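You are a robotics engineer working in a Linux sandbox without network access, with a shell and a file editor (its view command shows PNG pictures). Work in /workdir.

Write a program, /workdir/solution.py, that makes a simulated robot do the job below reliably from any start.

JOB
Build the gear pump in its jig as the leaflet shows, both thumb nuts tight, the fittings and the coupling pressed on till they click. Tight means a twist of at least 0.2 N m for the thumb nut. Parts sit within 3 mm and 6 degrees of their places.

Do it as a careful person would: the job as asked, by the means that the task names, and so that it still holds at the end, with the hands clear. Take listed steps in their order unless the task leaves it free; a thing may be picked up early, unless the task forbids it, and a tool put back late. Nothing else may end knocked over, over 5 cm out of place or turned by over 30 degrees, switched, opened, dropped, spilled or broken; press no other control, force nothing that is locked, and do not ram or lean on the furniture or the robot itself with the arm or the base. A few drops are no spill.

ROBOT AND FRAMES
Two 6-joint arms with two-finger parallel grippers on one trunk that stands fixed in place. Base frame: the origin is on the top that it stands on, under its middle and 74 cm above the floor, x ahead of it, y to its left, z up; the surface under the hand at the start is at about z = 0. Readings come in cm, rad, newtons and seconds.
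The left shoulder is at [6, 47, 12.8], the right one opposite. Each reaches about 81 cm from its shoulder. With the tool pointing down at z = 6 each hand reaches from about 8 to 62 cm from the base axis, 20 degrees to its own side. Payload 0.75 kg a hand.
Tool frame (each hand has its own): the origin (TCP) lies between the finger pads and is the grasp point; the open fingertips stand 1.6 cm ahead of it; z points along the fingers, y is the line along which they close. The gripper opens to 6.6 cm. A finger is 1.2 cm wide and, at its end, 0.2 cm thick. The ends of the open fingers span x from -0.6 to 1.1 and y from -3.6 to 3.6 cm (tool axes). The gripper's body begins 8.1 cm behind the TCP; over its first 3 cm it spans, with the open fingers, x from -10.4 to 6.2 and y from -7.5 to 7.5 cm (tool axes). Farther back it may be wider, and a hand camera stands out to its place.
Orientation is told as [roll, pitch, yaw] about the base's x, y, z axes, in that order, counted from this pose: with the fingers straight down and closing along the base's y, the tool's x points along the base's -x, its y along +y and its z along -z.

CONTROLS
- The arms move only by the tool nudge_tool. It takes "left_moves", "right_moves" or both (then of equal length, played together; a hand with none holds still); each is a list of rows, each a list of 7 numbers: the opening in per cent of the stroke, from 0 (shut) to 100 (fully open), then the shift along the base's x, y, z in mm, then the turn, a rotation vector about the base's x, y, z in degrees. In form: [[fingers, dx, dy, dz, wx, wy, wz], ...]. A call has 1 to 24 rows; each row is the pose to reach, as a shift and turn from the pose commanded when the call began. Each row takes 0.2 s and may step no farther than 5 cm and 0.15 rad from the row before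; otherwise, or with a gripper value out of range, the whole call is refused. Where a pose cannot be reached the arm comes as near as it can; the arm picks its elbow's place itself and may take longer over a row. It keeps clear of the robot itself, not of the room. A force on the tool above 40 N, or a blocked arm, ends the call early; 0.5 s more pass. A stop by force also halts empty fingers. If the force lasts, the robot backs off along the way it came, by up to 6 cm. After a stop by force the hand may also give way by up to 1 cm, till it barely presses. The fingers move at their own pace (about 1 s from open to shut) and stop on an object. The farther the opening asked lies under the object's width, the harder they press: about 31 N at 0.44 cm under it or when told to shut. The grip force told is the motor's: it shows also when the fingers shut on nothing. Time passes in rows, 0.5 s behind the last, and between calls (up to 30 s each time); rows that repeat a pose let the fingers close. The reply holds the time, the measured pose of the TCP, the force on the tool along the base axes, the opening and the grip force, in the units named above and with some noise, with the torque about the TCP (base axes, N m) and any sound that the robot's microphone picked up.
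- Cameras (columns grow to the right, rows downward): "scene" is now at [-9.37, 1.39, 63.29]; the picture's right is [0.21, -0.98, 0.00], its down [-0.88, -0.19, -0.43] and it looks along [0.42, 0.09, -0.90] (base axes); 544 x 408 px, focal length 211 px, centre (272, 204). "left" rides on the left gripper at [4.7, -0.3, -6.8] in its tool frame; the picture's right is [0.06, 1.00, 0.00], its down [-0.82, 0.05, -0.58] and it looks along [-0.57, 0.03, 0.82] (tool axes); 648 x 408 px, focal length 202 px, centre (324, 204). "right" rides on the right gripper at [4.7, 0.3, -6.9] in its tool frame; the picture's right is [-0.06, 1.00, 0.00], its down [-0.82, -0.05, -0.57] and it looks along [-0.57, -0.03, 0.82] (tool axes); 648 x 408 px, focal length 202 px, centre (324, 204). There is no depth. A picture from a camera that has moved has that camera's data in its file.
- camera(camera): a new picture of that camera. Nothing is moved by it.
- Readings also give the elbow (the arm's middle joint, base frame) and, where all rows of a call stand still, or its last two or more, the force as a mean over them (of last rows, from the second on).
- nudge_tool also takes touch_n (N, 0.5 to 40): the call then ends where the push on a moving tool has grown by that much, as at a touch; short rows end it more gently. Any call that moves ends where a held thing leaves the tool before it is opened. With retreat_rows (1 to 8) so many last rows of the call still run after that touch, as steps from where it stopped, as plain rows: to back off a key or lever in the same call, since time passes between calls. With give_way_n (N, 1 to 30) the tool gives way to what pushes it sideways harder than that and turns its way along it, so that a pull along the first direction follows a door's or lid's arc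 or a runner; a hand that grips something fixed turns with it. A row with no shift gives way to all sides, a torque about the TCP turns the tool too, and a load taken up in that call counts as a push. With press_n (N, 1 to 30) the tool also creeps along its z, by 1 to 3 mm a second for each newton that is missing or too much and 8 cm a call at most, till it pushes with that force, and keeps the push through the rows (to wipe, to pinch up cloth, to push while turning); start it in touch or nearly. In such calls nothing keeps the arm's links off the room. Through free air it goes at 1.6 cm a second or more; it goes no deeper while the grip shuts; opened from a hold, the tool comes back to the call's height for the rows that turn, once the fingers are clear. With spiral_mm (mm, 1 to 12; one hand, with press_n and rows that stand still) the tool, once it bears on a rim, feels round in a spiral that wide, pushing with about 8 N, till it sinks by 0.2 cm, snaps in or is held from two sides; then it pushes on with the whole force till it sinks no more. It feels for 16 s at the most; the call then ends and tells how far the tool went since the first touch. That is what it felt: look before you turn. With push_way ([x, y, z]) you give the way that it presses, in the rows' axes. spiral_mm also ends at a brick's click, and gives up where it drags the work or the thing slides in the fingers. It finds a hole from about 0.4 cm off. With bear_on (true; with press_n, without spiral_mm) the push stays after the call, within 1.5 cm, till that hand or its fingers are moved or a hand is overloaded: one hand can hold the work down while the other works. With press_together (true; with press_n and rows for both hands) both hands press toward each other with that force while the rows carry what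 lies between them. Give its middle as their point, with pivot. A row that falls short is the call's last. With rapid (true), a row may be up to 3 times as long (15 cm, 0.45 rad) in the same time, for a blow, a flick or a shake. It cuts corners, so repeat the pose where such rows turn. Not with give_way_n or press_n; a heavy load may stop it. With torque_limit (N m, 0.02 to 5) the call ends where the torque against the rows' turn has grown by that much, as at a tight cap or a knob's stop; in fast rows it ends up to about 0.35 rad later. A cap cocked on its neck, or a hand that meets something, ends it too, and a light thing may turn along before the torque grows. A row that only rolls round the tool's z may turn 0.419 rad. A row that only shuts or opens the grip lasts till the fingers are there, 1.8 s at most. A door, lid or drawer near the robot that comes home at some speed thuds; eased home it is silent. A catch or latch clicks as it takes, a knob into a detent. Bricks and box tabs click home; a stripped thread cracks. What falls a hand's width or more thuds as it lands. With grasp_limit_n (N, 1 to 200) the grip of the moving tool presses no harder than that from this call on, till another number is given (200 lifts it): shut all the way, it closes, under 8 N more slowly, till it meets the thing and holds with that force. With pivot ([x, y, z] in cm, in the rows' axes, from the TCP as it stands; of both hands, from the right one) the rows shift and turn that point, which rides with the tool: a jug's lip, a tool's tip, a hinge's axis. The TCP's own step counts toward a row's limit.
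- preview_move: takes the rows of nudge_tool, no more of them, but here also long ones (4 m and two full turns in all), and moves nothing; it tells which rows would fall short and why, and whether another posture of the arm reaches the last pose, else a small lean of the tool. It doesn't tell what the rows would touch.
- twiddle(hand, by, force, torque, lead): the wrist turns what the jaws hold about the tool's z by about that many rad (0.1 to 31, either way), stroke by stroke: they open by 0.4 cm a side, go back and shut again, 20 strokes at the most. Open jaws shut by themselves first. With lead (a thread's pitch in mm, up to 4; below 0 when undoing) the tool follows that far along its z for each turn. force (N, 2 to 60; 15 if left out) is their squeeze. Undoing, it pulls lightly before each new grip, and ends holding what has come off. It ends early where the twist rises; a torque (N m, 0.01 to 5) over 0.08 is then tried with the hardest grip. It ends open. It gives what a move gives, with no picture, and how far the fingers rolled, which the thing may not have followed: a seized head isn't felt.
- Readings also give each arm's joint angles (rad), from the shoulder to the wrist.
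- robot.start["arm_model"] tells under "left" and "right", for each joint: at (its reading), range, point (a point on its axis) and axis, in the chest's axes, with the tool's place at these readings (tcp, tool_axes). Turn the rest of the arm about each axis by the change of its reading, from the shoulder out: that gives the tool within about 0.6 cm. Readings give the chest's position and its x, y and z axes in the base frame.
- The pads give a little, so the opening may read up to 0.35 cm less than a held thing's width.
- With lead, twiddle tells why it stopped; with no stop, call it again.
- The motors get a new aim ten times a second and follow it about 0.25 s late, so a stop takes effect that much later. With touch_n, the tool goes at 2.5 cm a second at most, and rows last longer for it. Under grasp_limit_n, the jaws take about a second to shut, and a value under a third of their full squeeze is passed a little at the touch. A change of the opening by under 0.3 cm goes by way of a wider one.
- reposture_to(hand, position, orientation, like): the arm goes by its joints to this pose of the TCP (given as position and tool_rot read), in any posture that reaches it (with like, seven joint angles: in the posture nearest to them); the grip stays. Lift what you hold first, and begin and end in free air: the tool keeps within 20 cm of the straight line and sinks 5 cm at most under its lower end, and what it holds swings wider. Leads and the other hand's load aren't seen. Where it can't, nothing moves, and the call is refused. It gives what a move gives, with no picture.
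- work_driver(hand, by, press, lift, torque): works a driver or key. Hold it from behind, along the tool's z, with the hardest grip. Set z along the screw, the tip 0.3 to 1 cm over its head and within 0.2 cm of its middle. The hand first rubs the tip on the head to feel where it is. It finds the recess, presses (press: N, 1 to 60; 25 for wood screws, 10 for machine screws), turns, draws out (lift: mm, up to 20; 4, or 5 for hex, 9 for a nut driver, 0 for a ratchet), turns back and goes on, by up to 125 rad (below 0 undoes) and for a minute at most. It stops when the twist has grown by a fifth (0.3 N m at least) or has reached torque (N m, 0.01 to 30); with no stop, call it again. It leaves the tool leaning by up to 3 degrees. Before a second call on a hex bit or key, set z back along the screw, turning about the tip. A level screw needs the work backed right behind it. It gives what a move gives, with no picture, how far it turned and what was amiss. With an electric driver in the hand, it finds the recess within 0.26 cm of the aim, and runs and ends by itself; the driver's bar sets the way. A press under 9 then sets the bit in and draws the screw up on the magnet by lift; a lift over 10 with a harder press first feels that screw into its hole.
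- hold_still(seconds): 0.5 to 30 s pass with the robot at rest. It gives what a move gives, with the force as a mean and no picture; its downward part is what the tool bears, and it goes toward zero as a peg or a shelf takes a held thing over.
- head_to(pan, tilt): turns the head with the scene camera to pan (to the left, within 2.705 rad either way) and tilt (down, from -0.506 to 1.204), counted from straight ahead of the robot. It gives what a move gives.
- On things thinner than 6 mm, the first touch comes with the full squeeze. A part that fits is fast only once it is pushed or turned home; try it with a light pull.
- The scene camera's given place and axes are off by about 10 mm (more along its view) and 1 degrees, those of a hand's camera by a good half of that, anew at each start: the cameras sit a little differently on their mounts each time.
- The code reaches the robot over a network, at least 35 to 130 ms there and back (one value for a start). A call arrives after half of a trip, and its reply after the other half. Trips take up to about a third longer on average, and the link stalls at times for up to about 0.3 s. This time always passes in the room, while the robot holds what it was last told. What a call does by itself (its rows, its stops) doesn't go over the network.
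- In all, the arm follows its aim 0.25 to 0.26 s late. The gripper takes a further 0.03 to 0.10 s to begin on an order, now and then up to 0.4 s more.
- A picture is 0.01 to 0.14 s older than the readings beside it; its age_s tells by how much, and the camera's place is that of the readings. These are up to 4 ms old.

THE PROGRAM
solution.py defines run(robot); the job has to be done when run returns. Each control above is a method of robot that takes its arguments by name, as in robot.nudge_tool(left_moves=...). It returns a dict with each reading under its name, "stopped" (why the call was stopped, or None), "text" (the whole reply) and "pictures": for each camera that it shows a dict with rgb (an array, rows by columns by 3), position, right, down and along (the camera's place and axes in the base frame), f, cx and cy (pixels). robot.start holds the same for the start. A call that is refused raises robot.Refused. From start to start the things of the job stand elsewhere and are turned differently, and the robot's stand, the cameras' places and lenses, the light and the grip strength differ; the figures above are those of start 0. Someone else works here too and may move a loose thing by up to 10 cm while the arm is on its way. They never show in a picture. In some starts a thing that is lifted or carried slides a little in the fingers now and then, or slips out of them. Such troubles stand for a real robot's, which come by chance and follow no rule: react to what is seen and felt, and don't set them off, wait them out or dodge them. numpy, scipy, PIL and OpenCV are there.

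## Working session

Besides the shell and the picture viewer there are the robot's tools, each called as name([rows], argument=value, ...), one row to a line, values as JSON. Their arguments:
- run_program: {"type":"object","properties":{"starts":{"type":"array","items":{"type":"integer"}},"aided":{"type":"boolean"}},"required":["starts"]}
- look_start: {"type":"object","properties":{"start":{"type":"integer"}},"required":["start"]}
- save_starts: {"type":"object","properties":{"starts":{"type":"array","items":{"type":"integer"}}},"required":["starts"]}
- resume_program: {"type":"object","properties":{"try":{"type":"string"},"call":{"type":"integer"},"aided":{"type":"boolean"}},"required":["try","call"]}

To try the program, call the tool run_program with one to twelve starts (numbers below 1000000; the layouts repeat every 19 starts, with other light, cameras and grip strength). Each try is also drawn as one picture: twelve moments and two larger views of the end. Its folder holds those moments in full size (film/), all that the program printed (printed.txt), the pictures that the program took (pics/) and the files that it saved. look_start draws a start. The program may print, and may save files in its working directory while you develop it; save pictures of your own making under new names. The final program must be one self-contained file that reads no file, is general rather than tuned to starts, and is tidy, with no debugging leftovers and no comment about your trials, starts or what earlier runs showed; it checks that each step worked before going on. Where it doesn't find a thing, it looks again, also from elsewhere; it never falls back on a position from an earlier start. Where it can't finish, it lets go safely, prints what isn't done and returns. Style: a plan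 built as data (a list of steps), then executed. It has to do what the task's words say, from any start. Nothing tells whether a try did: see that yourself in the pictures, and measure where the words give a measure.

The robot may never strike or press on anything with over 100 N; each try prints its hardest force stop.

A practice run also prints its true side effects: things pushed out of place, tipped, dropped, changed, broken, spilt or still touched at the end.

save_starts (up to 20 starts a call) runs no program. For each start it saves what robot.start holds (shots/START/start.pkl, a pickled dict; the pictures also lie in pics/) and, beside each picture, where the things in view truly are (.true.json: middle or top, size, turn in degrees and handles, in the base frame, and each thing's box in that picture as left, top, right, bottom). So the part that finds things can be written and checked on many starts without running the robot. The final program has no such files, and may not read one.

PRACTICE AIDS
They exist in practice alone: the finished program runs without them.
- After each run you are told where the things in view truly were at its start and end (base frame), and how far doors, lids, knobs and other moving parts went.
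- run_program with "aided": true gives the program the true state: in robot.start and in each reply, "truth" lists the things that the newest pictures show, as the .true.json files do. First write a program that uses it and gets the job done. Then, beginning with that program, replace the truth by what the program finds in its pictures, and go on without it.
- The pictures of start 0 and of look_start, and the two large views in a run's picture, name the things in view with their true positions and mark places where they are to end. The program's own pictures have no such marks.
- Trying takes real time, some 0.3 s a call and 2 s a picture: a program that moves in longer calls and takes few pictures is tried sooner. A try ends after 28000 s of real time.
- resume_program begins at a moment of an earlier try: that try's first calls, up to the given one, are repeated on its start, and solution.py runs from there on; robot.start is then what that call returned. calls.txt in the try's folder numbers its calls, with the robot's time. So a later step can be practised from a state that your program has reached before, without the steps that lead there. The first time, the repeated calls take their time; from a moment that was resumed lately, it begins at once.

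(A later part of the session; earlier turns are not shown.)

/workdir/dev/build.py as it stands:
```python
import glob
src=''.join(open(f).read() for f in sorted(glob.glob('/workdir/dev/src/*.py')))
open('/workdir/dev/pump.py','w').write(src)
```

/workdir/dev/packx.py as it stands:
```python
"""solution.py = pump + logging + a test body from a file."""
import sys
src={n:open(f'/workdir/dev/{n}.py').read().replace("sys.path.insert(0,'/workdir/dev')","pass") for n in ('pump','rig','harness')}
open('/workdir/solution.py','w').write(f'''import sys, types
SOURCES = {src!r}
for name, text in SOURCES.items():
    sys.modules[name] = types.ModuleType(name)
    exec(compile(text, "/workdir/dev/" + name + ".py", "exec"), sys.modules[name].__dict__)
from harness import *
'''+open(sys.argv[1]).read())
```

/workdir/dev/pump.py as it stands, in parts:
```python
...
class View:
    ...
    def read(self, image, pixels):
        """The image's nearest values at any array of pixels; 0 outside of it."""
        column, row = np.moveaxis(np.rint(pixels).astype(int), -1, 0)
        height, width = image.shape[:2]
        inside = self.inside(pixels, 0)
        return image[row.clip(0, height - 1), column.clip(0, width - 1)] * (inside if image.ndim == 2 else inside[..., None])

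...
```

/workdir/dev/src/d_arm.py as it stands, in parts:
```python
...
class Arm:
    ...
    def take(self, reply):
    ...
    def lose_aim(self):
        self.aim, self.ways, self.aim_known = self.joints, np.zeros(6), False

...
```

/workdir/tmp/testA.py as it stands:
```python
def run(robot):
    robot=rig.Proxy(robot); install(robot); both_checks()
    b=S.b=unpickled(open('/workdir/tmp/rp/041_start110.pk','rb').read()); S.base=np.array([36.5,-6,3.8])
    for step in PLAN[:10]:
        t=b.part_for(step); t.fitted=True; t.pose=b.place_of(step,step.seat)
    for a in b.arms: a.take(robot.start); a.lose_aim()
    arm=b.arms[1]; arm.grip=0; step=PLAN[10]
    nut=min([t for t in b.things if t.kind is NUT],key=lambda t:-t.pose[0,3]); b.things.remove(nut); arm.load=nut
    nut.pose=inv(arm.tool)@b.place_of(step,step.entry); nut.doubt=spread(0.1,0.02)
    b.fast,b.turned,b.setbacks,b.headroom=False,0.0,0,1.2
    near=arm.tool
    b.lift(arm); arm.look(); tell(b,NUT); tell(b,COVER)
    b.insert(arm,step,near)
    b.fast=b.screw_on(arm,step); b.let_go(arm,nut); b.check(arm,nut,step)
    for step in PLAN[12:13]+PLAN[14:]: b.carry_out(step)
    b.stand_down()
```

```bash
cd /workdir; cat dev/src/d_arm.py; cat dev/harness.py
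```

```text
# ---------------------------------------------------------------- an arm

JOINT_LOW = np.array([-2.9, -1.2, 0.28, -2.0, 0.35, -2.95])
JOINT_HIGH = np.array([2.9, 1.35, 2.75, 2.0, 2.14, 2.95])
STIFFNESS = np.array([290, 290, 400, 40, 40, 40])    # N m per rad
ERROR_SPREAD = np.r_[[0.04] * 6, [0.25] * 3, [0.01] * 3, [0.08] * 3, [0.006] * 3]
STROKE = 6.6


class Arm:
    """One arm with its gripper and camera.

    Joint values are: heading, upper arm, elbow, forearm roll, wrist pitch, tool roll, as read.
    `errors` (joint zeros, shoulder pose, tool pose) turn these into the true pose of the tool.
    """

    def __init__(self, robot, side):
        self.robot, self.side = robot, side
        model = robot.start["arm_model"][side]
        points = np.array(model["point"] + [model["tcp"]])[[1, 3, 5, 7]]
        self.shoulder = points[0] + robot.start["chest position"]
        self.links = norm(np.diff(points, axis=0))
        self.errors, self.offsets = np.zeros(18), [np.zeros(6)]
        self.grip, self.load, self.heard = 100.0, None, ""
        self.rising = True      # whether the shoulder last moved upward
        self.take(robot.start)
        self.lose_aim()
        self.lens = robot.start["pictures"][side]
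        self.told_mount = inv(self.told) @ camera_pose(self.lens)
        self.mount, self.mat = self.told_mount, View(self.lens, camera_pose(self.lens)).mat()

    def chain(self, q):
        a, b, c, d, e, f = np.moveaxis(q, -1, 0)
        upper, fore, hand = (along(Z, length) for length in self.links)
        return (pose(self.shoulder) @ about(Z, a) @ about(Y, b) @ upper @ about(Y, c) @ fore
                @ about(Z, d) @ about(Y, e) @ about(Z, f) @ hand)

    def unchain(self, T):
        upper, fore, hand = self.links
        wrist = origin(T) - hand * T[..., :3, 2] - self.shoulder
        a = np.arctan2(wrist[..., 1], wrist[..., 0])
        c = np.arccos(np.clip((norm(wrist) ** 2 - upper ** 2 - fore ** 2) / (2 * upper * fore), -1, 1))
        b = np.arctan2(norm(wrist[..., :2]), wrist[..., 2]) - np.arctan2(fore * np.sin(c), upper + fore * np.cos(c))
        M = about(Y, -b - c) @ about(Z, -a) @ T
        return np.stack([a, b, c, np.arctan2(M[..., 1, 2], M[..., 0, 2]), tilt(M), np.arctan2(M[..., 2, 1], -M[..., 2, 0])], -1)

    def footing(self, errors):
        return pose(self.shoulder + errors[6:9], errors[9:12]) @ pose(-self.shoulder)

    def tool_at(self, q, errors=None):
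        errors = self.errors if errors is None else errors
        return self.footing(errors) @ self.chain(q + errors[:6]) @ pose(errors[12:15], errors[15:])

    def joints_for(self, T):
        errors = self.errors
        return self.unchain(inv(self.footing(errors)) @ T @ inv(pose(errors[12:15], errors[15:]))) - errors[:6]

    def room(self, q):
        """How far the joints stay from their limits; below 0 where the arm cannot go."""
        room = np.minimum(q - JOINT_LOW, JOINT_HIGH - q).min(-1)
        return np.minimum(room, q[..., 2] + self.errors[2] - 0.2)

    def friction(self, q):
        """How far each joint's aim leads it before it moves; the shoulder's grows with the reach."""
        reach = self.links[0] * np.sin(q[1]) + self.links[1] * np.sin(q[1] + q[2])
        return np.array([2.5, np.interp(reach, (16, 38, 56), (9, 18, 21)), 5, 2.5, 3.5, 3]) * 1e-3

    @property
    def tool(self):
        return self.tool_at(self.joints)

    @property
    def clicked(self):
        return "snap" in self.heard or "click" in self.heard

    def take(self, reply):
        T = pose(reply[self.side + "_position"])
        T[:3, :3] = Rotation.from_euler("xyz", reply[self.side + "_tool_rot"]).as_matrix()
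        self.told = T @ DOWN
        self.joints = self.unchain(self.told @ moved(pose(), np.median(self.offsets, 0)))
        self.opening = reply[self.side + "_gripper_width"]
        self.heard += str(reply.get("heard") or "")
        self.reply = reply

    def lose_aim(self):
        self.aim, self.ways, self.aim_known = self.joints, np.zeros(6), False

    def fix_aim(self):
        """In free air, command the pose that is read, so that the aim of the joints is known again."""
        if not self.aim_known:
            self.lose_aim()
            position, orientation = (list(self.reply[self.side + key]) for key in ("_position", "_tool_rot"))
            with suppress(self.robot.Refused):
                self.take(self.robot.reposture_to(hand=self.side, position=position, orientation=orientation))
                self.aim_known = True

    def send(self, aims, **options):
        """Aim the joints at these values in turn. False if the move is cut short."""
        rows = gap(self.chain(self.aim), self.chain(aims))
        rows = [[float(self.grip), *(10 * row[:3]).tolist(), *np.degrees(row[3:]).tolist()] for row in rows]
        shoulder = self.joints[1]
        self.take(self.robot.nudge_tool(**{self.side + "_moves": rows}, **options))
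        self.rising = self.joints[1] - shoulder < (0.0015 if self.rising else -0.0015)
        self.aim, whole = aims[-1], not self.reply["stopped"] and not any("out of reach" in key for key in self.reply)
        if not whole:
            self.lose_aim()
        if self.load and self.grip == 0 and self.opening < max(self.load.kind.width - 0.7, 0.35):
            raise Lost(self.load, "has left the fingers")
        return whole

    def follow(self, path, **options):
        """Go through these joint values, leading each joint by its friction. False if cut short."""
        ways, mark, aims = self.ways, self.joints, [self.aim]
        lead = self.aim - mark - ways * self.friction(mark)
        for q in path:
            going = np.abs(q - mark) > 0.0008
            ways, mark = np.where(going, np.sign(q - mark), ways), np.where(going, q, mark)
            aim = q + lead + ways * self.friction(q)
            step = gap(self.chain(aims[-1]), self.chain(aim))
            aims += list(np.linspace(aims[-1], aim, int(max(norm(step[:3]) / 4.6, norm(step[3:]) / 0.14)) + 2)[1:])
        self.ways = ways
        return all(self.send(np.array(aims[first:first + 24]), **options) for first in range(1, len(aims), 24))

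    def swing(self, *goals):
        """Go by the joints through these values, easing into the last."""
        path, start = [], self.joints
        for goal in goals:
            poses = self.chain(np.linspace(start, goal, 9))
            steps = gap(poses[:-1], poses[1:])
            count = int(8 * max(norm(steps[:, :3]).max() / 4.2, norm(steps[:, 3:]).max() / 0.13)) + 1
            path += list(np.linspace(start, goal, count + 1)[1:])
            start = goal
        last = path[-2] if len(path) > 1 else self.joints
        return self.follow(path[:-1] + [last + share * (start - last) for share in (0.65, 0.9, 1)])

    def line(self, goal, pace=1.5, **options):
        """Go straight to this true pose, by at most pace per row."""
        start = self.tool
        change = gap(start, goal)
        count = int(max(norm(change[:3]) / pace, norm(change[3:]) / 0.1)) + 1
        shares = np.r_[np.arange(1, count), count - 0.3, count] / count
        return self.follow(self.joints_for(moved(start, np.outer(shares, change))), **options)

    def trim(self, goal, point, within, drop=0.0):
        """Bring a point of the tool over where goal has it, and down by drop, by the joints that can be trusted with it."""
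        spot, scale = pose(point), 1 / np.array([within, within, 0.1 if drop else 0.3, 0.015, 0.015, 0.012])
        here, choices = self.tool @ spot, lattice(*[(0, 1)] * 6)[1:]
        wanted = (gap(here, goal @ spot) * [1, 1, 0, 1, 1, 1] - np.r_[drop * Z, 0, 0, 0]) * scale
        slopes = (gap(here, self.tool_at(self.joints + 1e-4 * np.eye(6)) @ spot) / 1e-4 * scale).T
        steps = np.linalg.pinv(slopes * choices[:, None]) @ wanted
        steps /= np.maximum(np.abs(steps).max(1, keepdims=True) / 0.15, 1)
        ways = np.where((np.arange(6) == 1) & (drop > 0), 1, self.ways)
        doubt = choices * (0.001 + 0.4 * self.friction(self.joints) * np.abs(np.sign(steps) - ways))
        misses = gap(here, self.tool_at(self.joints + steps) @ spot) * scale - wanted
        cost = (misses ** 2).sum(1) + doubt ** 2 @ (slopes ** 2).sum(0)
        shares = (0.35, 0.7, 0.92, 1) if drop > 0.35 else (0.7, 1)
        return self.follow(self.joints + np.outer(shares, steps[np.argmin(cost)]))

    def settle(self, goal, point, within=0.05, tries=3):
        """Trim till a point of the tool is over where goal has it. Returns its miss."""
        for attempt in range(tries + 1):
            miss = gap(self.tool @ pose(point), goal @ pose(point))
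            if attempt == tries or max(norm(miss[:2]) / within, norm(miss[3:]) / 0.016) < 1:
                return miss
            self.trim(goal, point, within)

    def lower(self, goal, point, stride=0.7, push=0.55):
        """Go down to goal in steps, or till the aim is that far beyond what holds the tool up.

        A shoulder that turns back may stick for longer. Returns how far above goal the point stays.
        """
        def height():
            return gap(goal @ pose(point), self.tool @ pose(point))[2]
        lead, ways, owed, left, rising = self.aim - self.joints, self.ways, 0.0, height(), self.rising
        for _ in range(24):
            rising = rising and self.rising
            if left < 0.08 or owed > push + 0.8 * rising:
                break
            step = 0.3 if owed else min(left, stride)
            going = self.trim(self.tool if owed else goal, point, 0.05, step)
            progress, left = left - height(), height()
            if not going:
                return left
            owed += step - progress
            if progress > 0.5 * step or rising > self.rising:
                lead, ways, owed = self.aim - self.joints, self.ways, 0.0
        if owed:
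            self.ways = ways
            self.shove(self.joints + lead - self.aim)
        return left

    def roll(self, angle, pace, **options):
        """Turn the last joint alone to that angle, by at most pace per row. False if cut short.

        A stop takes the lead off all joints, so it is given back lest the arm sag.
        """
        others, ways = self.aim[:5], np.r_[self.ways[:5], np.sign(angle - self.aim[5])]
        aims = np.linspace(self.aim, np.r_[others, angle], int(abs(angle - self.aim[5]) / pace) + 2)[1:]
        whole = all(self.send(aims[first:first + 24], **options) for first in range(0, len(aims), 24))
        if not whole:
            self.shove(np.r_[others - self.aim[:5], 0])
        self.ways = ways
        return whole

    def shove(self, change):
        """Move the aim by this change of the joints, whether or not the arm can follow."""
        return self.send(self.aim + np.outer((0.5, 1), change))

    def bend(self, force, point):
        """How far the aim must lead the joints for a point of the tool to press down with that force."""
        heights = origin(self.tool_at(self.joints + 1e-4 * np.eye(7, 6)) @ pose(point))[:, 2]
        return -force * (heights[:6] - heights[6]) / 1e-2 / STIFFNESS

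    def set_opening(self, width):
        self.grip = float(np.clip(100 * width / STROKE, 0, 100))
        self.shove(np.zeros(6))

    def grips(self, kind):
        return abs(self.opening - kind.width + 0.15) < 0.35

    def look(self):
        picture = self.robot.camera(camera=self.side)["pictures"][self.side]
        told = camera_pose(picture) @ inv(self.told_mount)
        self.offsets.append(gap(pose(), inv(self.told) @ told))
        self.joints = self.unchain(told)
        view = View(picture, pose(), [(fingers(self.opening), pose())], self.mat)
        view.joints = self.joints
        return self.place(view)

    def place(self, view):
        """Give one of this arm's views its pose, by what is now known of the arm's errors."""
        tool = self.tool_at(view.joints)
        view.camera, view.blockers = tool @ self.mount, [(shape, tool) for shape, _ in view.blockers]
        return view

    def field(self):
        """The camera's view in the tool frame, past the open fingers."""
        return View(self.lens, self.mount, [(fingers(STROKE), pose())])

    def find_mount(self, pictures):
        """Learn where the camera truly sits from pictures of the open fingers."""
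        views, shape = [View(picture, self.told_mount) for picture in pictures], fingers(STROKE)
        shape.solids, across = [], np.arange(-1.4, 1.41, 0.1)
        poses = pose(lattice(across, across, np.arange(-2.6, 2.61, 0.2)) @ self.told_mount[:3, :3].T)
        for width, count in ((6, 300), (2.5, 1)):
            poses = poses[np.argsort(-sum(contrast(view, shape, pose(), width, 400)(poses) for view in views))[:count]]
        covariance = spread((0.5, 0.5, 0.9), 0.007, self.told_mount) / len(views)
        found = fit(views, shape, pose(), covariance, poses[0], (6, 4, 3, 2, 1.5))
        self.mount = inv(found.pose) @ self.told_mount
"""Development harness: logging, checkpoints, overlays."""
import sys,os,pickle,time,traceback,resource; sys.path.insert(0,'/workdir/dev')
os.environ.setdefault('OPENBLAS_NUM_THREADS','1')
import pump, rig
from pump import *
from rig import say
cv2.setNumThreads(1)
PINCH=np.array([0.3,0,1.55])
MM=np.array([10,10,10,57.3,57.3,57.3])
def f(v): return '['+' '.join('%.1f'%x for x in np.ravel(v))+']'
KINDS={'idler axle':AXLE,'dowel':DOWEL,'drive gear':DRIVE_GEAR,'idler gear':IDLER_GEAR,'gear housing':HOUSING,'pump cover':COVER,'small washer':WASHER,'flanged bush':BUSH,'thumb nut':NUT,'inlet fitting':INLET,'outlet fitting':OUTLET,'drive coupling':COUPLING,'shaft block':SHAFT_BLOCK,'fitting block':FITTING_BLOCK,'ribbed rest':REST}
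NAME={id(k.shape):k.name for k in KINDS.values()}
class S: robot=None; nfit=0; draw=True; b=None; quiet=0; views=None; seen={}
def overlay(v,shape,T,label,others=(),pad=10):
    S.nfit+=1
    pts=shape.outline(origin(inv(T)@v.camera))[0]; w=carry(T,pts); px=v.project(w); ok=v.sees(w,others)
    ins=v.inside(px)
    if not ins.any() or not S.draw: return
    lo,hi=px[ins].min(0),px[ins].max(0); u=np.round((lo+hi)/2); r=int(max(hi-lo)*.6)+pad
    im=cv2.resize(cv2.getRectSubPix(v.rgb[:,:,::-1].copy(),(2*r,2*r),tuple(u+.5)),(380,380),interpolation=cv2.INTER_CUBIC)
    for q,o in zip(px,ok): cv2.circle(im,tuple(np.round(((q-u-.5+r)*190/r-.5)).astype(int).tolist()),1 if o else 0,(0,255,0) if o else (0,0,255),-1)
    im=im[::-1,::-1].copy(); cv2.putText(im,f'{S.nfit} '+label,(4,16),0,0.55,(0,255,255),1); os.makedirs('fits',exist_ok=True); cv2.imwrite('fits/%03d.jpg'%S.nfit,im,[1,92])
def wrap(cls,name,after,before=None):
    g=getattr(cls,name)
    def w(*a,**k):
        if before: before(*a,**k)
        r=g(*a,**k); after(r,*a,**k); return r
    setattr(cls,name,w)
def base_true():
    if not hasattr(S,'base'):
        ts=[t for t in getattr(S.robot,'seen',{}).values() if t['name']=='pump base']
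        if not ts: return origin(S.b.jig)
        S.base=np.array(ts[0]['centre'])
    return S.base
def vs(kind,T):
    """Believed against true."""
    c=carry(T,kind.middle[None])[0]+(base_true()-origin(S.b.jig))*[1,1,0]
    ts=[t for t in getattr(S.robot,'now',[]) if KINDS.get(t['name']) is kind]
    if not ts: return 'true ?'
    t=min(ts,key=lambda t:norm(c-t['centre']))
    return f"err {f(10*(c-t['centre']))} tilt {57.3*tilt(T):.0f}/{t['tilt']}"
def install(robot):
    S.robot=robot
    wrap(Bench,'__init__',lambda r,b,*a: setattr(S,'b',b))
    def onfit(r,views,shape,expected,cov,start=None,reaches=None,others=()):
        if sys._getframe(2).f_code.co_name=='recognise': return
        n=NAME.get(id(shape),'jig' if shape.solids else 'fingers')
        overlay(views[-1],shape,r.pose,f'{n} {r.support:.2f}',others)
        say(f'  #{S.nfit} c{robot.n} fit {n} {f(gap(expected,r.pose)*MM)} sup {r.support:.2f} n{r.count}')
    def onrec(r,views,kind,expected,cov,others=()):
        S.fits=S.fits[-5:]+[r]
        if S.quiet: return
        overlay(views[-1],kind.shape,r.pose,f'{kind.name} {r.merit:.2f}',others)
        who=sys._getframe(2); who=(who.f_back if who.f_code.co_name=='<genexpr>' else who); who=(who.f_back if who.f_code.co_name=='best_of' else who).f_code.co_name
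        say(f'  #{S.nfit} c{robot.n} {who} {kind.name} {f(gap(expected,r.pose)*MM)} n{r.count} merit {r.merit:.2f} {vs(kind,r.pose)}')
    wrap(pump,'fit',onfit); wrap(pump,'recognise',onrec)
    wrap(Finder,'close_ups',lambda r,*a: setattr(S,'views',r))
    def pregauge(b,arm,*a): S.quiet=1; S.before=(arm.load.pose.copy(),arm.load.doubt.copy()); S.looks=[]; S.fits=[]
    def ongauge(r,b,arm,joints,play=.35):
        S.quiet=0; t=arm.load; v=S.looks[-1][0]
        overlay(v,t.kind.shape,t.pose,f'{t.kind.name} gauge {r}')
        say(f'  #{S.nfit} c{robot.n} GAUGE {t.kind.name} {"SLID" if r[1] else "firm" if r[0] else "STRANGE"} {f(gap(S.before[0],t.pose)*MM)} merits {" ".join("%.2f"%x.merit for x in S.fits[-3:])} before {vs(t.kind,arm.tool@S.before[0])} after {vs(t.kind,arm.tool@t.pose)}')
        os.makedirs('gauge',exist_ok=True)
        open(f'gauge/{robot.n}.pk','wb').write(pickled(dict(n=robot.n,k=t.kind,before=S.before,after=t.pose,mount=arm.mount,opening=arm.opening,play=play,jig=b.jig,down=-arm.tool_at(joints)[2,:3],
            looks=[(dict(rgb=v.rgb,f=v.focal,cx=v.centre[0]+.5,cy=v.centre[1]+.5),T,tr) for v,T,tr in S.looks])))
    S.looks=[]; S.fits=[]
    wrap(Handler,'gauge',ongauge,pregauge)
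    wrap(Arm,'look',lambda v,a: S.looks.append((v,a.tool,getattr(robot,'now',[]))) or S.looks.__delitem__(slice(0,-3)))
    def prestock(b,*a): S.quiet=1
    def onstock(r,b,chart,kind):
        S.quiet=0; say(f'  c{robot.n} stands {kind.name} {f(origin(r.pose))} merit {r.merit:.2f} {vs(kind,r.pose) if r.merit else ""}')
    wrap(Finder,'standing',onstock,prestock)
    def oninspect(r,b,kind,place,span,likely):
        S.quiet=0
        for v in S.views: overlay(v,kind.shape,r.pose,f'{kind.name} {r.merit:.2f}',b.obstacles(),30)
        say(f'  #{S.nfit} c{robot.n} INSPECT {kind.name} at {f(place)} -> {f(origin(r.pose))} merit {r.merit:.2f} sup {r.support:.2f} n{r.count} {vs(kind,r.pose)} cpu {time.process_time():.0f}')
    def preinspect(b,*a):
        S.quiet=1; S.last=pickled((b,a))
    wrap(Finder,'inspect',oninspect,preinspect)
    def onups(r,b,*a):
        os.makedirs('insp',exist_ok=True)
        open(f'insp/{robot.n}.pk','wb').write(pickled((S.last,[(dict(rgb=v.rgb,f=v.focal,cx=v.centre[0]+.5,cy=v.centre[1]+.5),v.camera,v.blockers) for v in r],getattr(robot,'now',[]))))
    wrap(Finder,'close_ups',onups)
    wrap(Arm,'settle',lambda r,a,*x,**k: say(f'  c{robot.n} settle {f(r*MM)}'))
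    wrap(Arm,'line',lambda r,a,goal,*x,**k: (not r) and say(f'  c{robot.n} line {f(gap(goal@pose(PINCH),a.tool@pose(PINCH))*MM)} z {origin(a.tool@pose(PINCH))[2]:.2f} F {f(a.reply[a.side+"_wrist_force"])} w {a.opening} CUT'))
    wrap(Arm,'set_opening',lambda r,a,w,**k: w==0 and say(f'  c{robot.n} shut -> {a.opening} {a.reply[a.side+"_finger_force"]}N'))
    wrap(Builder,'accept',lambda r,b,thing,step: b.offset(thing,step)[0]<1.5 and (say('  accept',r,'%.2f %.2f'%b.offset(thing,step)),tell(b,thing.kind)))
    wrap(Builder,'seen_seated',lambda r,b,views,arm,thing,step: say('  SEATED',thing.kind.name,r,len(views),'views',' '.join('%.2f+%.2f'%(x.merit,x.support) for x in S.fits[-2:])))
    wrap(Builder,'screw_on',lambda r,b,arm,step: say('  SCREWED',r,'%.1f'%b.turned,arm.heard))
    def ontight(r,b,arm): say('  TIGHTEN',r,' '.join('%.3f:%.2f'%x for x in S.tw)); S.tw=None
    S.tw=None
    wrap(Builder,'tighten',ontight,lambda b,arm: setattr(S,'tw',[(arm.joints[5],arm.reply[arm.side+'_ft_torque'][2])]))
    wrap(Arm,'shove',lambda r,a,c: S.tw and S.tw.append((a.joints[5],a.reply[a.side+'_ft_torque'][2])))
    wrap(Builder,'regrip',lambda r,b,arm,nut: say('  REGRIP pinch-nut',f(10*(carry(arm.tool,NUT.pinch[None])[0]-origin(nut.pose)-NUT.grip*Z)),'turned %.1f'%b.turned,f(arm.reply[arm.side+'_wrist_force'])))
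    wrap(Builder,'start_thread',lambda r,b,arm,target: say(f'  c{robot.n} THREAD',r,f(10*origin((arm.tool-target)@S.held))),lambda b,arm,target: setattr(S,'held',arm.load.pose))
    wrap(Builder,'press_home',lambda r,b,arm: say('  PRESSED',r,arm.heard,f(arm.reply[arm.side+'_wrist_force'])))
    def ontake(r,a,reply):
        extra={k:v for k,v in reply.items() if not k.startswith(('left_','right_','chest','head','right joints','left joints')) and not k.startswith('stopped in') and k not in('t','text','pictures','truth','arm_model','stops so far') and v}
        if extra: say(f'  c{robot.n} !',str(extra)[:170])
    wrap(Arm,'take',ontake)
    def onhold(h,b,thing,*a,**k):
        if sys._getframe(2).f_code.co_name in('grasp','attempt'): say('  hold',thing.kind.name,f(origin(h.start)),'->',f(origin(h.goal)),h.arm and h.arm.side,round(float(h.strain),1),'leans',round(float(180-57.3*tilt(h.take))),round(float(180-57.3*tilt(h.put))),'yaws',round(float(57.3*heading(h.take))),round(float(57.3*heading(h.put))))
    wrap(Handler,'best_hold',onhold); wrap(Handler,'next_hold',onhold)
    wrap(Arm,'lower',lambda r,a,goal,p,*x,**k: say(f'  c{robot.n} lower {f(gap(goal@pose(p),a.tool@pose(p))*MM)} z {origin(a.tool@pose(p))[2]:.2f} F {f(a.reply[a.side+"_wrist_force"])} w {a.opening}'))

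    wrap(Builder,'carry_out',lambda *a: None,lambda b,step: save(b,f'{PLAN.index(step) if step in PLAN else "?"} {step.kind.name}'))
    def onrecover(b,step,trouble):
        S.quiet=0; say(f'TROUBLE c{robot.n}',trouble); save(b,'recover')
        if not isinstance(trouble,Trouble): say(''.join(traceback.format_exception(trouble)))
    wrap(Builder,'recover',lambda *a: None,onrecover)
    wrap(Builder,'stand_down',lambda r,b: (robot.camera(camera='scene'),save(b,'end'),say('rss',resource.getrusage(0).ru_maxrss//1000)))
    for name in('survey','carry_out'):
        def guard(g):
            def w(*a):
                try: return g(*a)
                except Exception: say('FATAL',traceback.format_exc()); raise
            return w
        setattr(Builder,name,guard(getattr(Builder,name)))
class Saver(pickle.Pickler):
    def persistent_id(s,o):
        if o is S.robot: return 'robot'
        if o is ROUGH: return 'rough'
        if isinstance(o,Kind): return 'k:'+o.name
class Loader(pickle.Unpickler):
    def persistent_load(s,i): return S.robot if i=='robot' else ROUGH if i=='rough' else next(k for k in [*KINDS.values(),LEAFLET,CARTON,STAND] if 'k:'+k.name==i)
def pickled(o):
    import io; s=io.BytesIO(); Saver(s).dump(o); return s.getvalue()
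def unpickled(d):
    import io; return Loader(io.BytesIO(d)).load()
def save(b,tag):
    os.makedirs('ck',exist_ok=True); Saver(open(f'ck/{S.robot.n}.pk','wb')).dump((b,tag)); say(f'== c{S.robot.n} {tag} t {max(a.reply["t"] for a in b.arms):.0f} cpu {time.process_time():.0f} {time.strftime("%H:%M")}')
def restore(path): return Loader(open(path,'rb')).load()
def tell(b,kind):
    base=base_true()
    for t in getattr(S.robot,'now',[]):
        if KINDS.get(t['name']) is kind and norm(np.array(t['centre'][:2])-base[:2])<8: say('  TRUTH',t['name'],f(np.array(t['centre'][:2])-base[:2]),'z',t['foot_top_z'],'yaw',t['yaw'],'tilt',t['tilt'])
def inject(robot,drops):
    """Let the part go on the way: drops maps a step's number to the number of the call after the grasp."""
    S.count=None; S.step=None
    wrap(Builder,'carry_out',lambda *a: None,lambda b,step: setattr(S,'step',PLAN.index(step)))
    wrap(Handler,'grasp',lambda r,b,*a: setattr(S,'count',drops.pop(S.step,None)))
    nudge=robot.nudge_tool
    def nudge_tool(**kw):
        if S.count is not None:
            S.count-=1
            if S.count<0:
                S.count=None; key=[k for k in kw if k.endswith('moves')][0]; arm=S.b.arms[key[0]=='r']
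                if arm.load:
                    rows=kw[key]; k=int(np.random.default_rng(robot.n).integers(len(rows))); g=min(100,100*(arm.load.kind.width+.8)/6.6)
                    rows=rows[:k]+[[g,*r[1:]] for r in (rows[k:]+rows[-1:]*2)[:3]]
                    r=nudge(**{key:rows}); say(f'INJECTED c{robot.n} drop of',arm.load.kind.name,'at',r[arm.side+'_position'])
                    return dict(nudge(**{key:[[0.,0,0,0,0,0,0]]}),stopped='slip')
        return nudge(**kw)
    robot.nudge_tool=nudge_tool
def both_checks():
    """Always take the close-ups as well."""
    g=Builder.seen_seated
    def w(b,views,arm,thing,step):
        r=g(b,views,arm,thing,step)
        if len(views)==1: thing.fitted=r=False
        return r
    Builder.seen_seated=w
def main(robot,drops=None):
    robot=rig.Proxy(robot); install(robot)
    if drops: inject(robot,drops)
    pump.run(robot)
```

```bash
cd /workdir; python3 - <<'E'
s=open('tmp/testA.py').read()
s=s.replace("for a in b.arms: a.take(robot.start); a.lose_aim()","for a in b.arms: a.offsets=[np.zeros(6)]; a.take(robot.start); a.lose_aim()")
open('tmp/testA.py','w').write(s)
E
./py dev/build.py; ./py dev/packx.py tmp/testA.py; ls -la solution.py
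```

```text
-rw-r--r-- 1 agent agent 123413 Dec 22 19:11 solution.py
```

resume_program(try="041_start110", call=467, aided=true)

```text
start 110: the program crashed; ended at 886 s after 115 calls; force stops 0; side effects: none; picture: runs/046_start110/film.png
truly, at the start (base frame, cm): dowel middle [27.4, 19.1, 2.3], turned -108.0 degrees; dowel middle [26.1, 15.4, 2.3], turned -108.0 degrees; idler axle middle [48.6, 6.2, 1.9], turned -175.0 degrees; drive gear middle [46.0, -1.0, 3.1], turned 109.0 degrees; idler gear middle [44.8, -7.8, 0.7], turned 141.0 degrees; gear housing middle [34.9, 18.9, 0.8], turned -87.0 degrees; pump cover middle [46.9, 25.0, 0.6], turned 170.0 degrees; flanged bush middle [32.3, -32.8, 1.0], turned -90.0 degrees; small washer middle [20.7, -7.6, 1.4], turned -106.0 degrees; small washer middle [19.2, -12.6, 1.4], turned -106.0 degrees; inlet fitting middle [48.3, -18.1, 1.6], turned 50.0 degrees; outlet fitting middle [9.7, -26.9, 1.6], turned 74.0 degrees; thumb nut middle [43.5, -20.2, 1.2], turned -174.0 degrees; thumb nut middle [13.0, -6.0, 1.2], turned 168.0 degrees; drive coupling middle [38.6, -34.1, 1.5], turned 162.0 degrees; shaft block middle [25.3, 12.9, 0.9], turned -108.0 degrees
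truly, at the end (base frame, cm): dowel middle [38.1, -2.1, 3.6], turned -105.0 degrees; idler axle middle [36.6, -7.5, 3.7], turned 171.0 degrees; drive gear middle [36.5, -4.5, 5.0], turned 123.0 degrees; gear housing middle [36.5, -6.0, 3.8], turned -90.0 degrees; pump cover middle [36.5, -6.0, 5.1], turned -90.0 degrees; flanged bush middle [36.5, -4.5, 5.7], turned -52.0 degrees; small washer middle [36.5, -0.6, 5.8], turned -123.0 degrees; small washer middle [36.5, -11.4, 5.9], turned -51.0 degrees; inlet fitting middle [48.3, -18.1, 1.6], turned 50.0 degrees; outlet fitting middle [9.7, -26.9, 1.6], turned 74.0 degrees; thumb nut middle [36.5, -0.6, 7.2], turned 19.0 degrees; thumb nut middle [13.0, -6.0, 1.2], turned 168.0 degrees; drive coupling middle [38.6, -34.1, 1.5], turned 162.0 degrees; pump base middle [36.5, -6.0, 3.8], turned -90.0 degrees; shaft block middle [25.1, 13.3, 0.9], turned -107.0 degrees; pump leaflet middle [64.2, -8.9, 13.3], turned -95.0 degrees
Traceback (most recent call last):
  File "solution.py", line 20, in run
    b.fast=b.screw_on(arm,step); b.let_go(arm,nut); b.check(arm,nut,step)
                                                    ~~~~~~~^^^^^^^^^^^^^^
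  File "/workdir/dev/pump.py", line 1923, in check
    if not self.seen_seated(self.close_ups(place, thing.kind.radius + 1, STUD_TOP) or [view], arm, thing, step):
                            ~~~~~~~~~~~~~~^^^^^^^^^^^^^^^^^^^^^^^^^^^^^^^^^^^^^^^^
  File "/workdir/dev/harness.py", line 27, in w
    r=g(*a,**k); after(r,*a,**k); return r
                 ~~~~~^^^^^^^^^^
  File "/workdir/dev/harness.py", line 82, in onups
    open(f'insp/{robot.n}.pk','wb').write(pickled((S.last,[(dict(rgb=v.rgb,f=v.focal,cx=v.centre[0]+.5,cy=v.centre[1]+.5),v.camera,v.blockers) for v in r],getattr(robot,'now',[]))))
                                                   ^^^^^^
AttributeError: type object 'S' has no attribute 'last'
```

```bash
cd /workdir; sed -i 's/^class S: robot=None;/class S: last=None; robot=None;/' dev/harness.py; cut -c1-200 runs/046_start110/dbg.txt | head -120
```

```text
  TRUTH thumb nut [-0.1 5.6] z [8.1, 10.6] yaw -157.0 tilt 1
  TRUTH pump cover [0.0 0.0] z [4.5, 5.7] yaw -89.0 tilt 0
  #1 c11 GAUGE thumb nut firm [-2.6 -0.2 -1.5 0.6 -1.1 -0.0] merits 0.69 0.68 0.67 before err [-1.5 -3.9 -0.7] tilt 1/3 after err [-0.3 -1.9 0.8] tilt 3/3
  #2 c14 fit jig [-0.0 -0.9 -0.6 -0.1 -0.0 0.0] sup 1.00 n40
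  c16 lower [0.5 0.1 0.3 -0.0 0.5 0.4] z 7.17 F [11.7 19.6 1.3] w 2.48
  #3 c17 fit jig [-0.1 -0.9 -0.6 -0.1 -0.0 0.0] sup 1.00 n39
  c17 settle [-0.5 -0.0 -5.6 0.0 -0.6 -0.3]
  c25 lower [-0.1 0.1 5.2 1.2 -0.1 -0.4] z 6.70 F [10.5 17.3 -0.3] w 2.48
  c28 THREAD True [-1.3 -1.5 3.1]
  #4 c33 measure thumb nut [0.6 1.2 0.3 -0.0 -0.1 0.0] n108 merit 1.37 err [0.5 -0.5 1.5] tilt 0/0
  c35 settle [0.5 2.4 -18.1 -1.4 0.2 -0.1]
  c39 lower [0.2 0.4 -1.4 -0.5 1.3 -0.1] z 8.51 F [-11.1 -15.0 -2.5] w 3.78
  c41 settle [-0.1 -0.3 0.9 0.6 -1.4 0.0]
  c42 shut -> 2.57 19.9N
  REGRIP pinch-nut [0.3 0.2 -1.9] turned 1.0 [-12.8 -19.2 -0.6]
  #5 c47 measure thumb nut [-0.2 -0.1 -0.3 0.1 -0.0 0.0] n116 merit 1.36 err [0.3 -0.6 1.2] tilt 0/0
  c49 settle [-2.3 -0.4 6.8 1.1 -0.9 -0.1]
  c49 lower [2.3 0.4 -7.8 -1.1 0.9 0.0] z 7.74 F [-4.5 -7.5 -2.9] w 3.74
  c51 settle [-0.5 -1.0 6.8 0.9 -1.5 0.1]
  c52 shut -> 2.58 20.0N
  REGRIP pinch-nut [0.5 0.6 -6.9] turned 6.6 [5.0 8.6 3.0]
  #6 c57 measure thumb nut [0.3 0.1 -0.2 0.1 -0.0 0.0] n118 merit 1.35 err [0.7 -0.5 1.0] tilt 0/0
  c59 settle [-2.1 -1.2 9.1 1.1 -1.2 0.1]
  c59 lower [2.1 1.2 -10.1 -1.1 1.2 0.0] z 7.39 F [-7.1 -11.4 -4.1] w 3.75
  c61 settle [-0.3 -0.2 8.4 1.3 -1.8 0.0]
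  c62 shut -> 2.47 19.7N
  REGRIP pinch-nut [-0.2 0.1 -8.8] turned 12.2 [-9.3 -12.0 -1.8]
  #7 c68 measure thumb nut [-0.4 0.2 0.1 -0.0 -0.1 0.0] n109 merit 1.41 err [0.2 -0.2 1.2] tilt 0/0
  c70 settle [-0.7 -2.9 -20.3 1.2 -0.6 -0.1]
  c78 lower [-0.4 -0.3 -1.4 -3.8 1.6 0.0] z 8.18 F [-9.3 -14.8 -2.4] w 3.73
  c80 settle [-0.0 0.3 -0.4 1.4 0.1 -0.1]
  c81 shut -> 2.54 20.1N
  REGRIP pinch-nut [-0.4 -0.2 0.0] turned 17.8 [7.2 11.8 -0.1]
  #8 c86 measure thumb nut [0.5 -0.3 0.1 0.1 -0.1 0.0] n111 merit 1.43 err [0.7 -0.5 1.3] tilt 0/0
  c88 settle [-0.1 1.1 -2.0 -0.1 0.2 0.1]
  c89 lower [0.3 -0.3 -0.6 0.6 0.2 0.0] z 8.17 F [0.5 1.4 4.4] w 3.75
  c89 settle [-0.3 0.3 -0.4 -0.6 -0.2 -0.0]
  c90 shut -> 2.61 19.8N
  REGRIP pinch-nut [-0.2 0.3 -0.7] turned 23.3 [5.4 8.6 7.9]
  #9 c95 measure thumb nut [-0.1 0.2 -0.2 -0.0 0.0 0.0] n113 merit 1.40 err [0.7 -0.3 1.1] tilt 0/0
  c95 settle [-0.6 1.0 2.1 -0.0 -0.5 0.0]
  c95 lower [0.6 -1.0 -3.1 0.0 0.5 -0.0] z 7.80 F [-1.4 -1.8 0.9] w 3.8
  c96 settle [-0.1 -0.2 2.2 -0.6 -0.5 -0.4]
  c97 shut -> 2.62 20.6N
  REGRIP pinch-nut [0.4 0.3 -2.5] turned 28.9 [4.7 7.3 6.0]
  c99 ! {'stopped': 'stopped in row 7 (right hand): the torque grew by the amount asked; the commanded pose is now the measured one'}
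  TIGHTEN True 1.345:0.01 1.353:0.20 1.373:0.46 1.405:0.45 1.428:0.50
  SCREWED True 33.2 
  #10 c107 fit jig [-0.4 -0.4 -0.3 -0.0 0.1 0.0] sup 1.00 n119
  #11 c107 seen_seated thumb nut [-0.0 -0.1 0.0 0.0 0.1 -0.0] n109 merit 1.48 err [0.2 -0.1 0.0] tilt 0/0
  #12 c107 seen_seated thumb nut [-0.6 -0.2 -0.9 -0.1 0.0 0.0] n109 merit 1.49 err [0.1 -0.6 0.4] tilt 0/0
  accept True 0.00 0.00
  TRUTH thumb nut [0.0 5.4] z [6.0, 8.4] yaw 19.0 tilt 0
  SEATED thumb nut True 1 views 1.48+0.56 1.49+0.72
```

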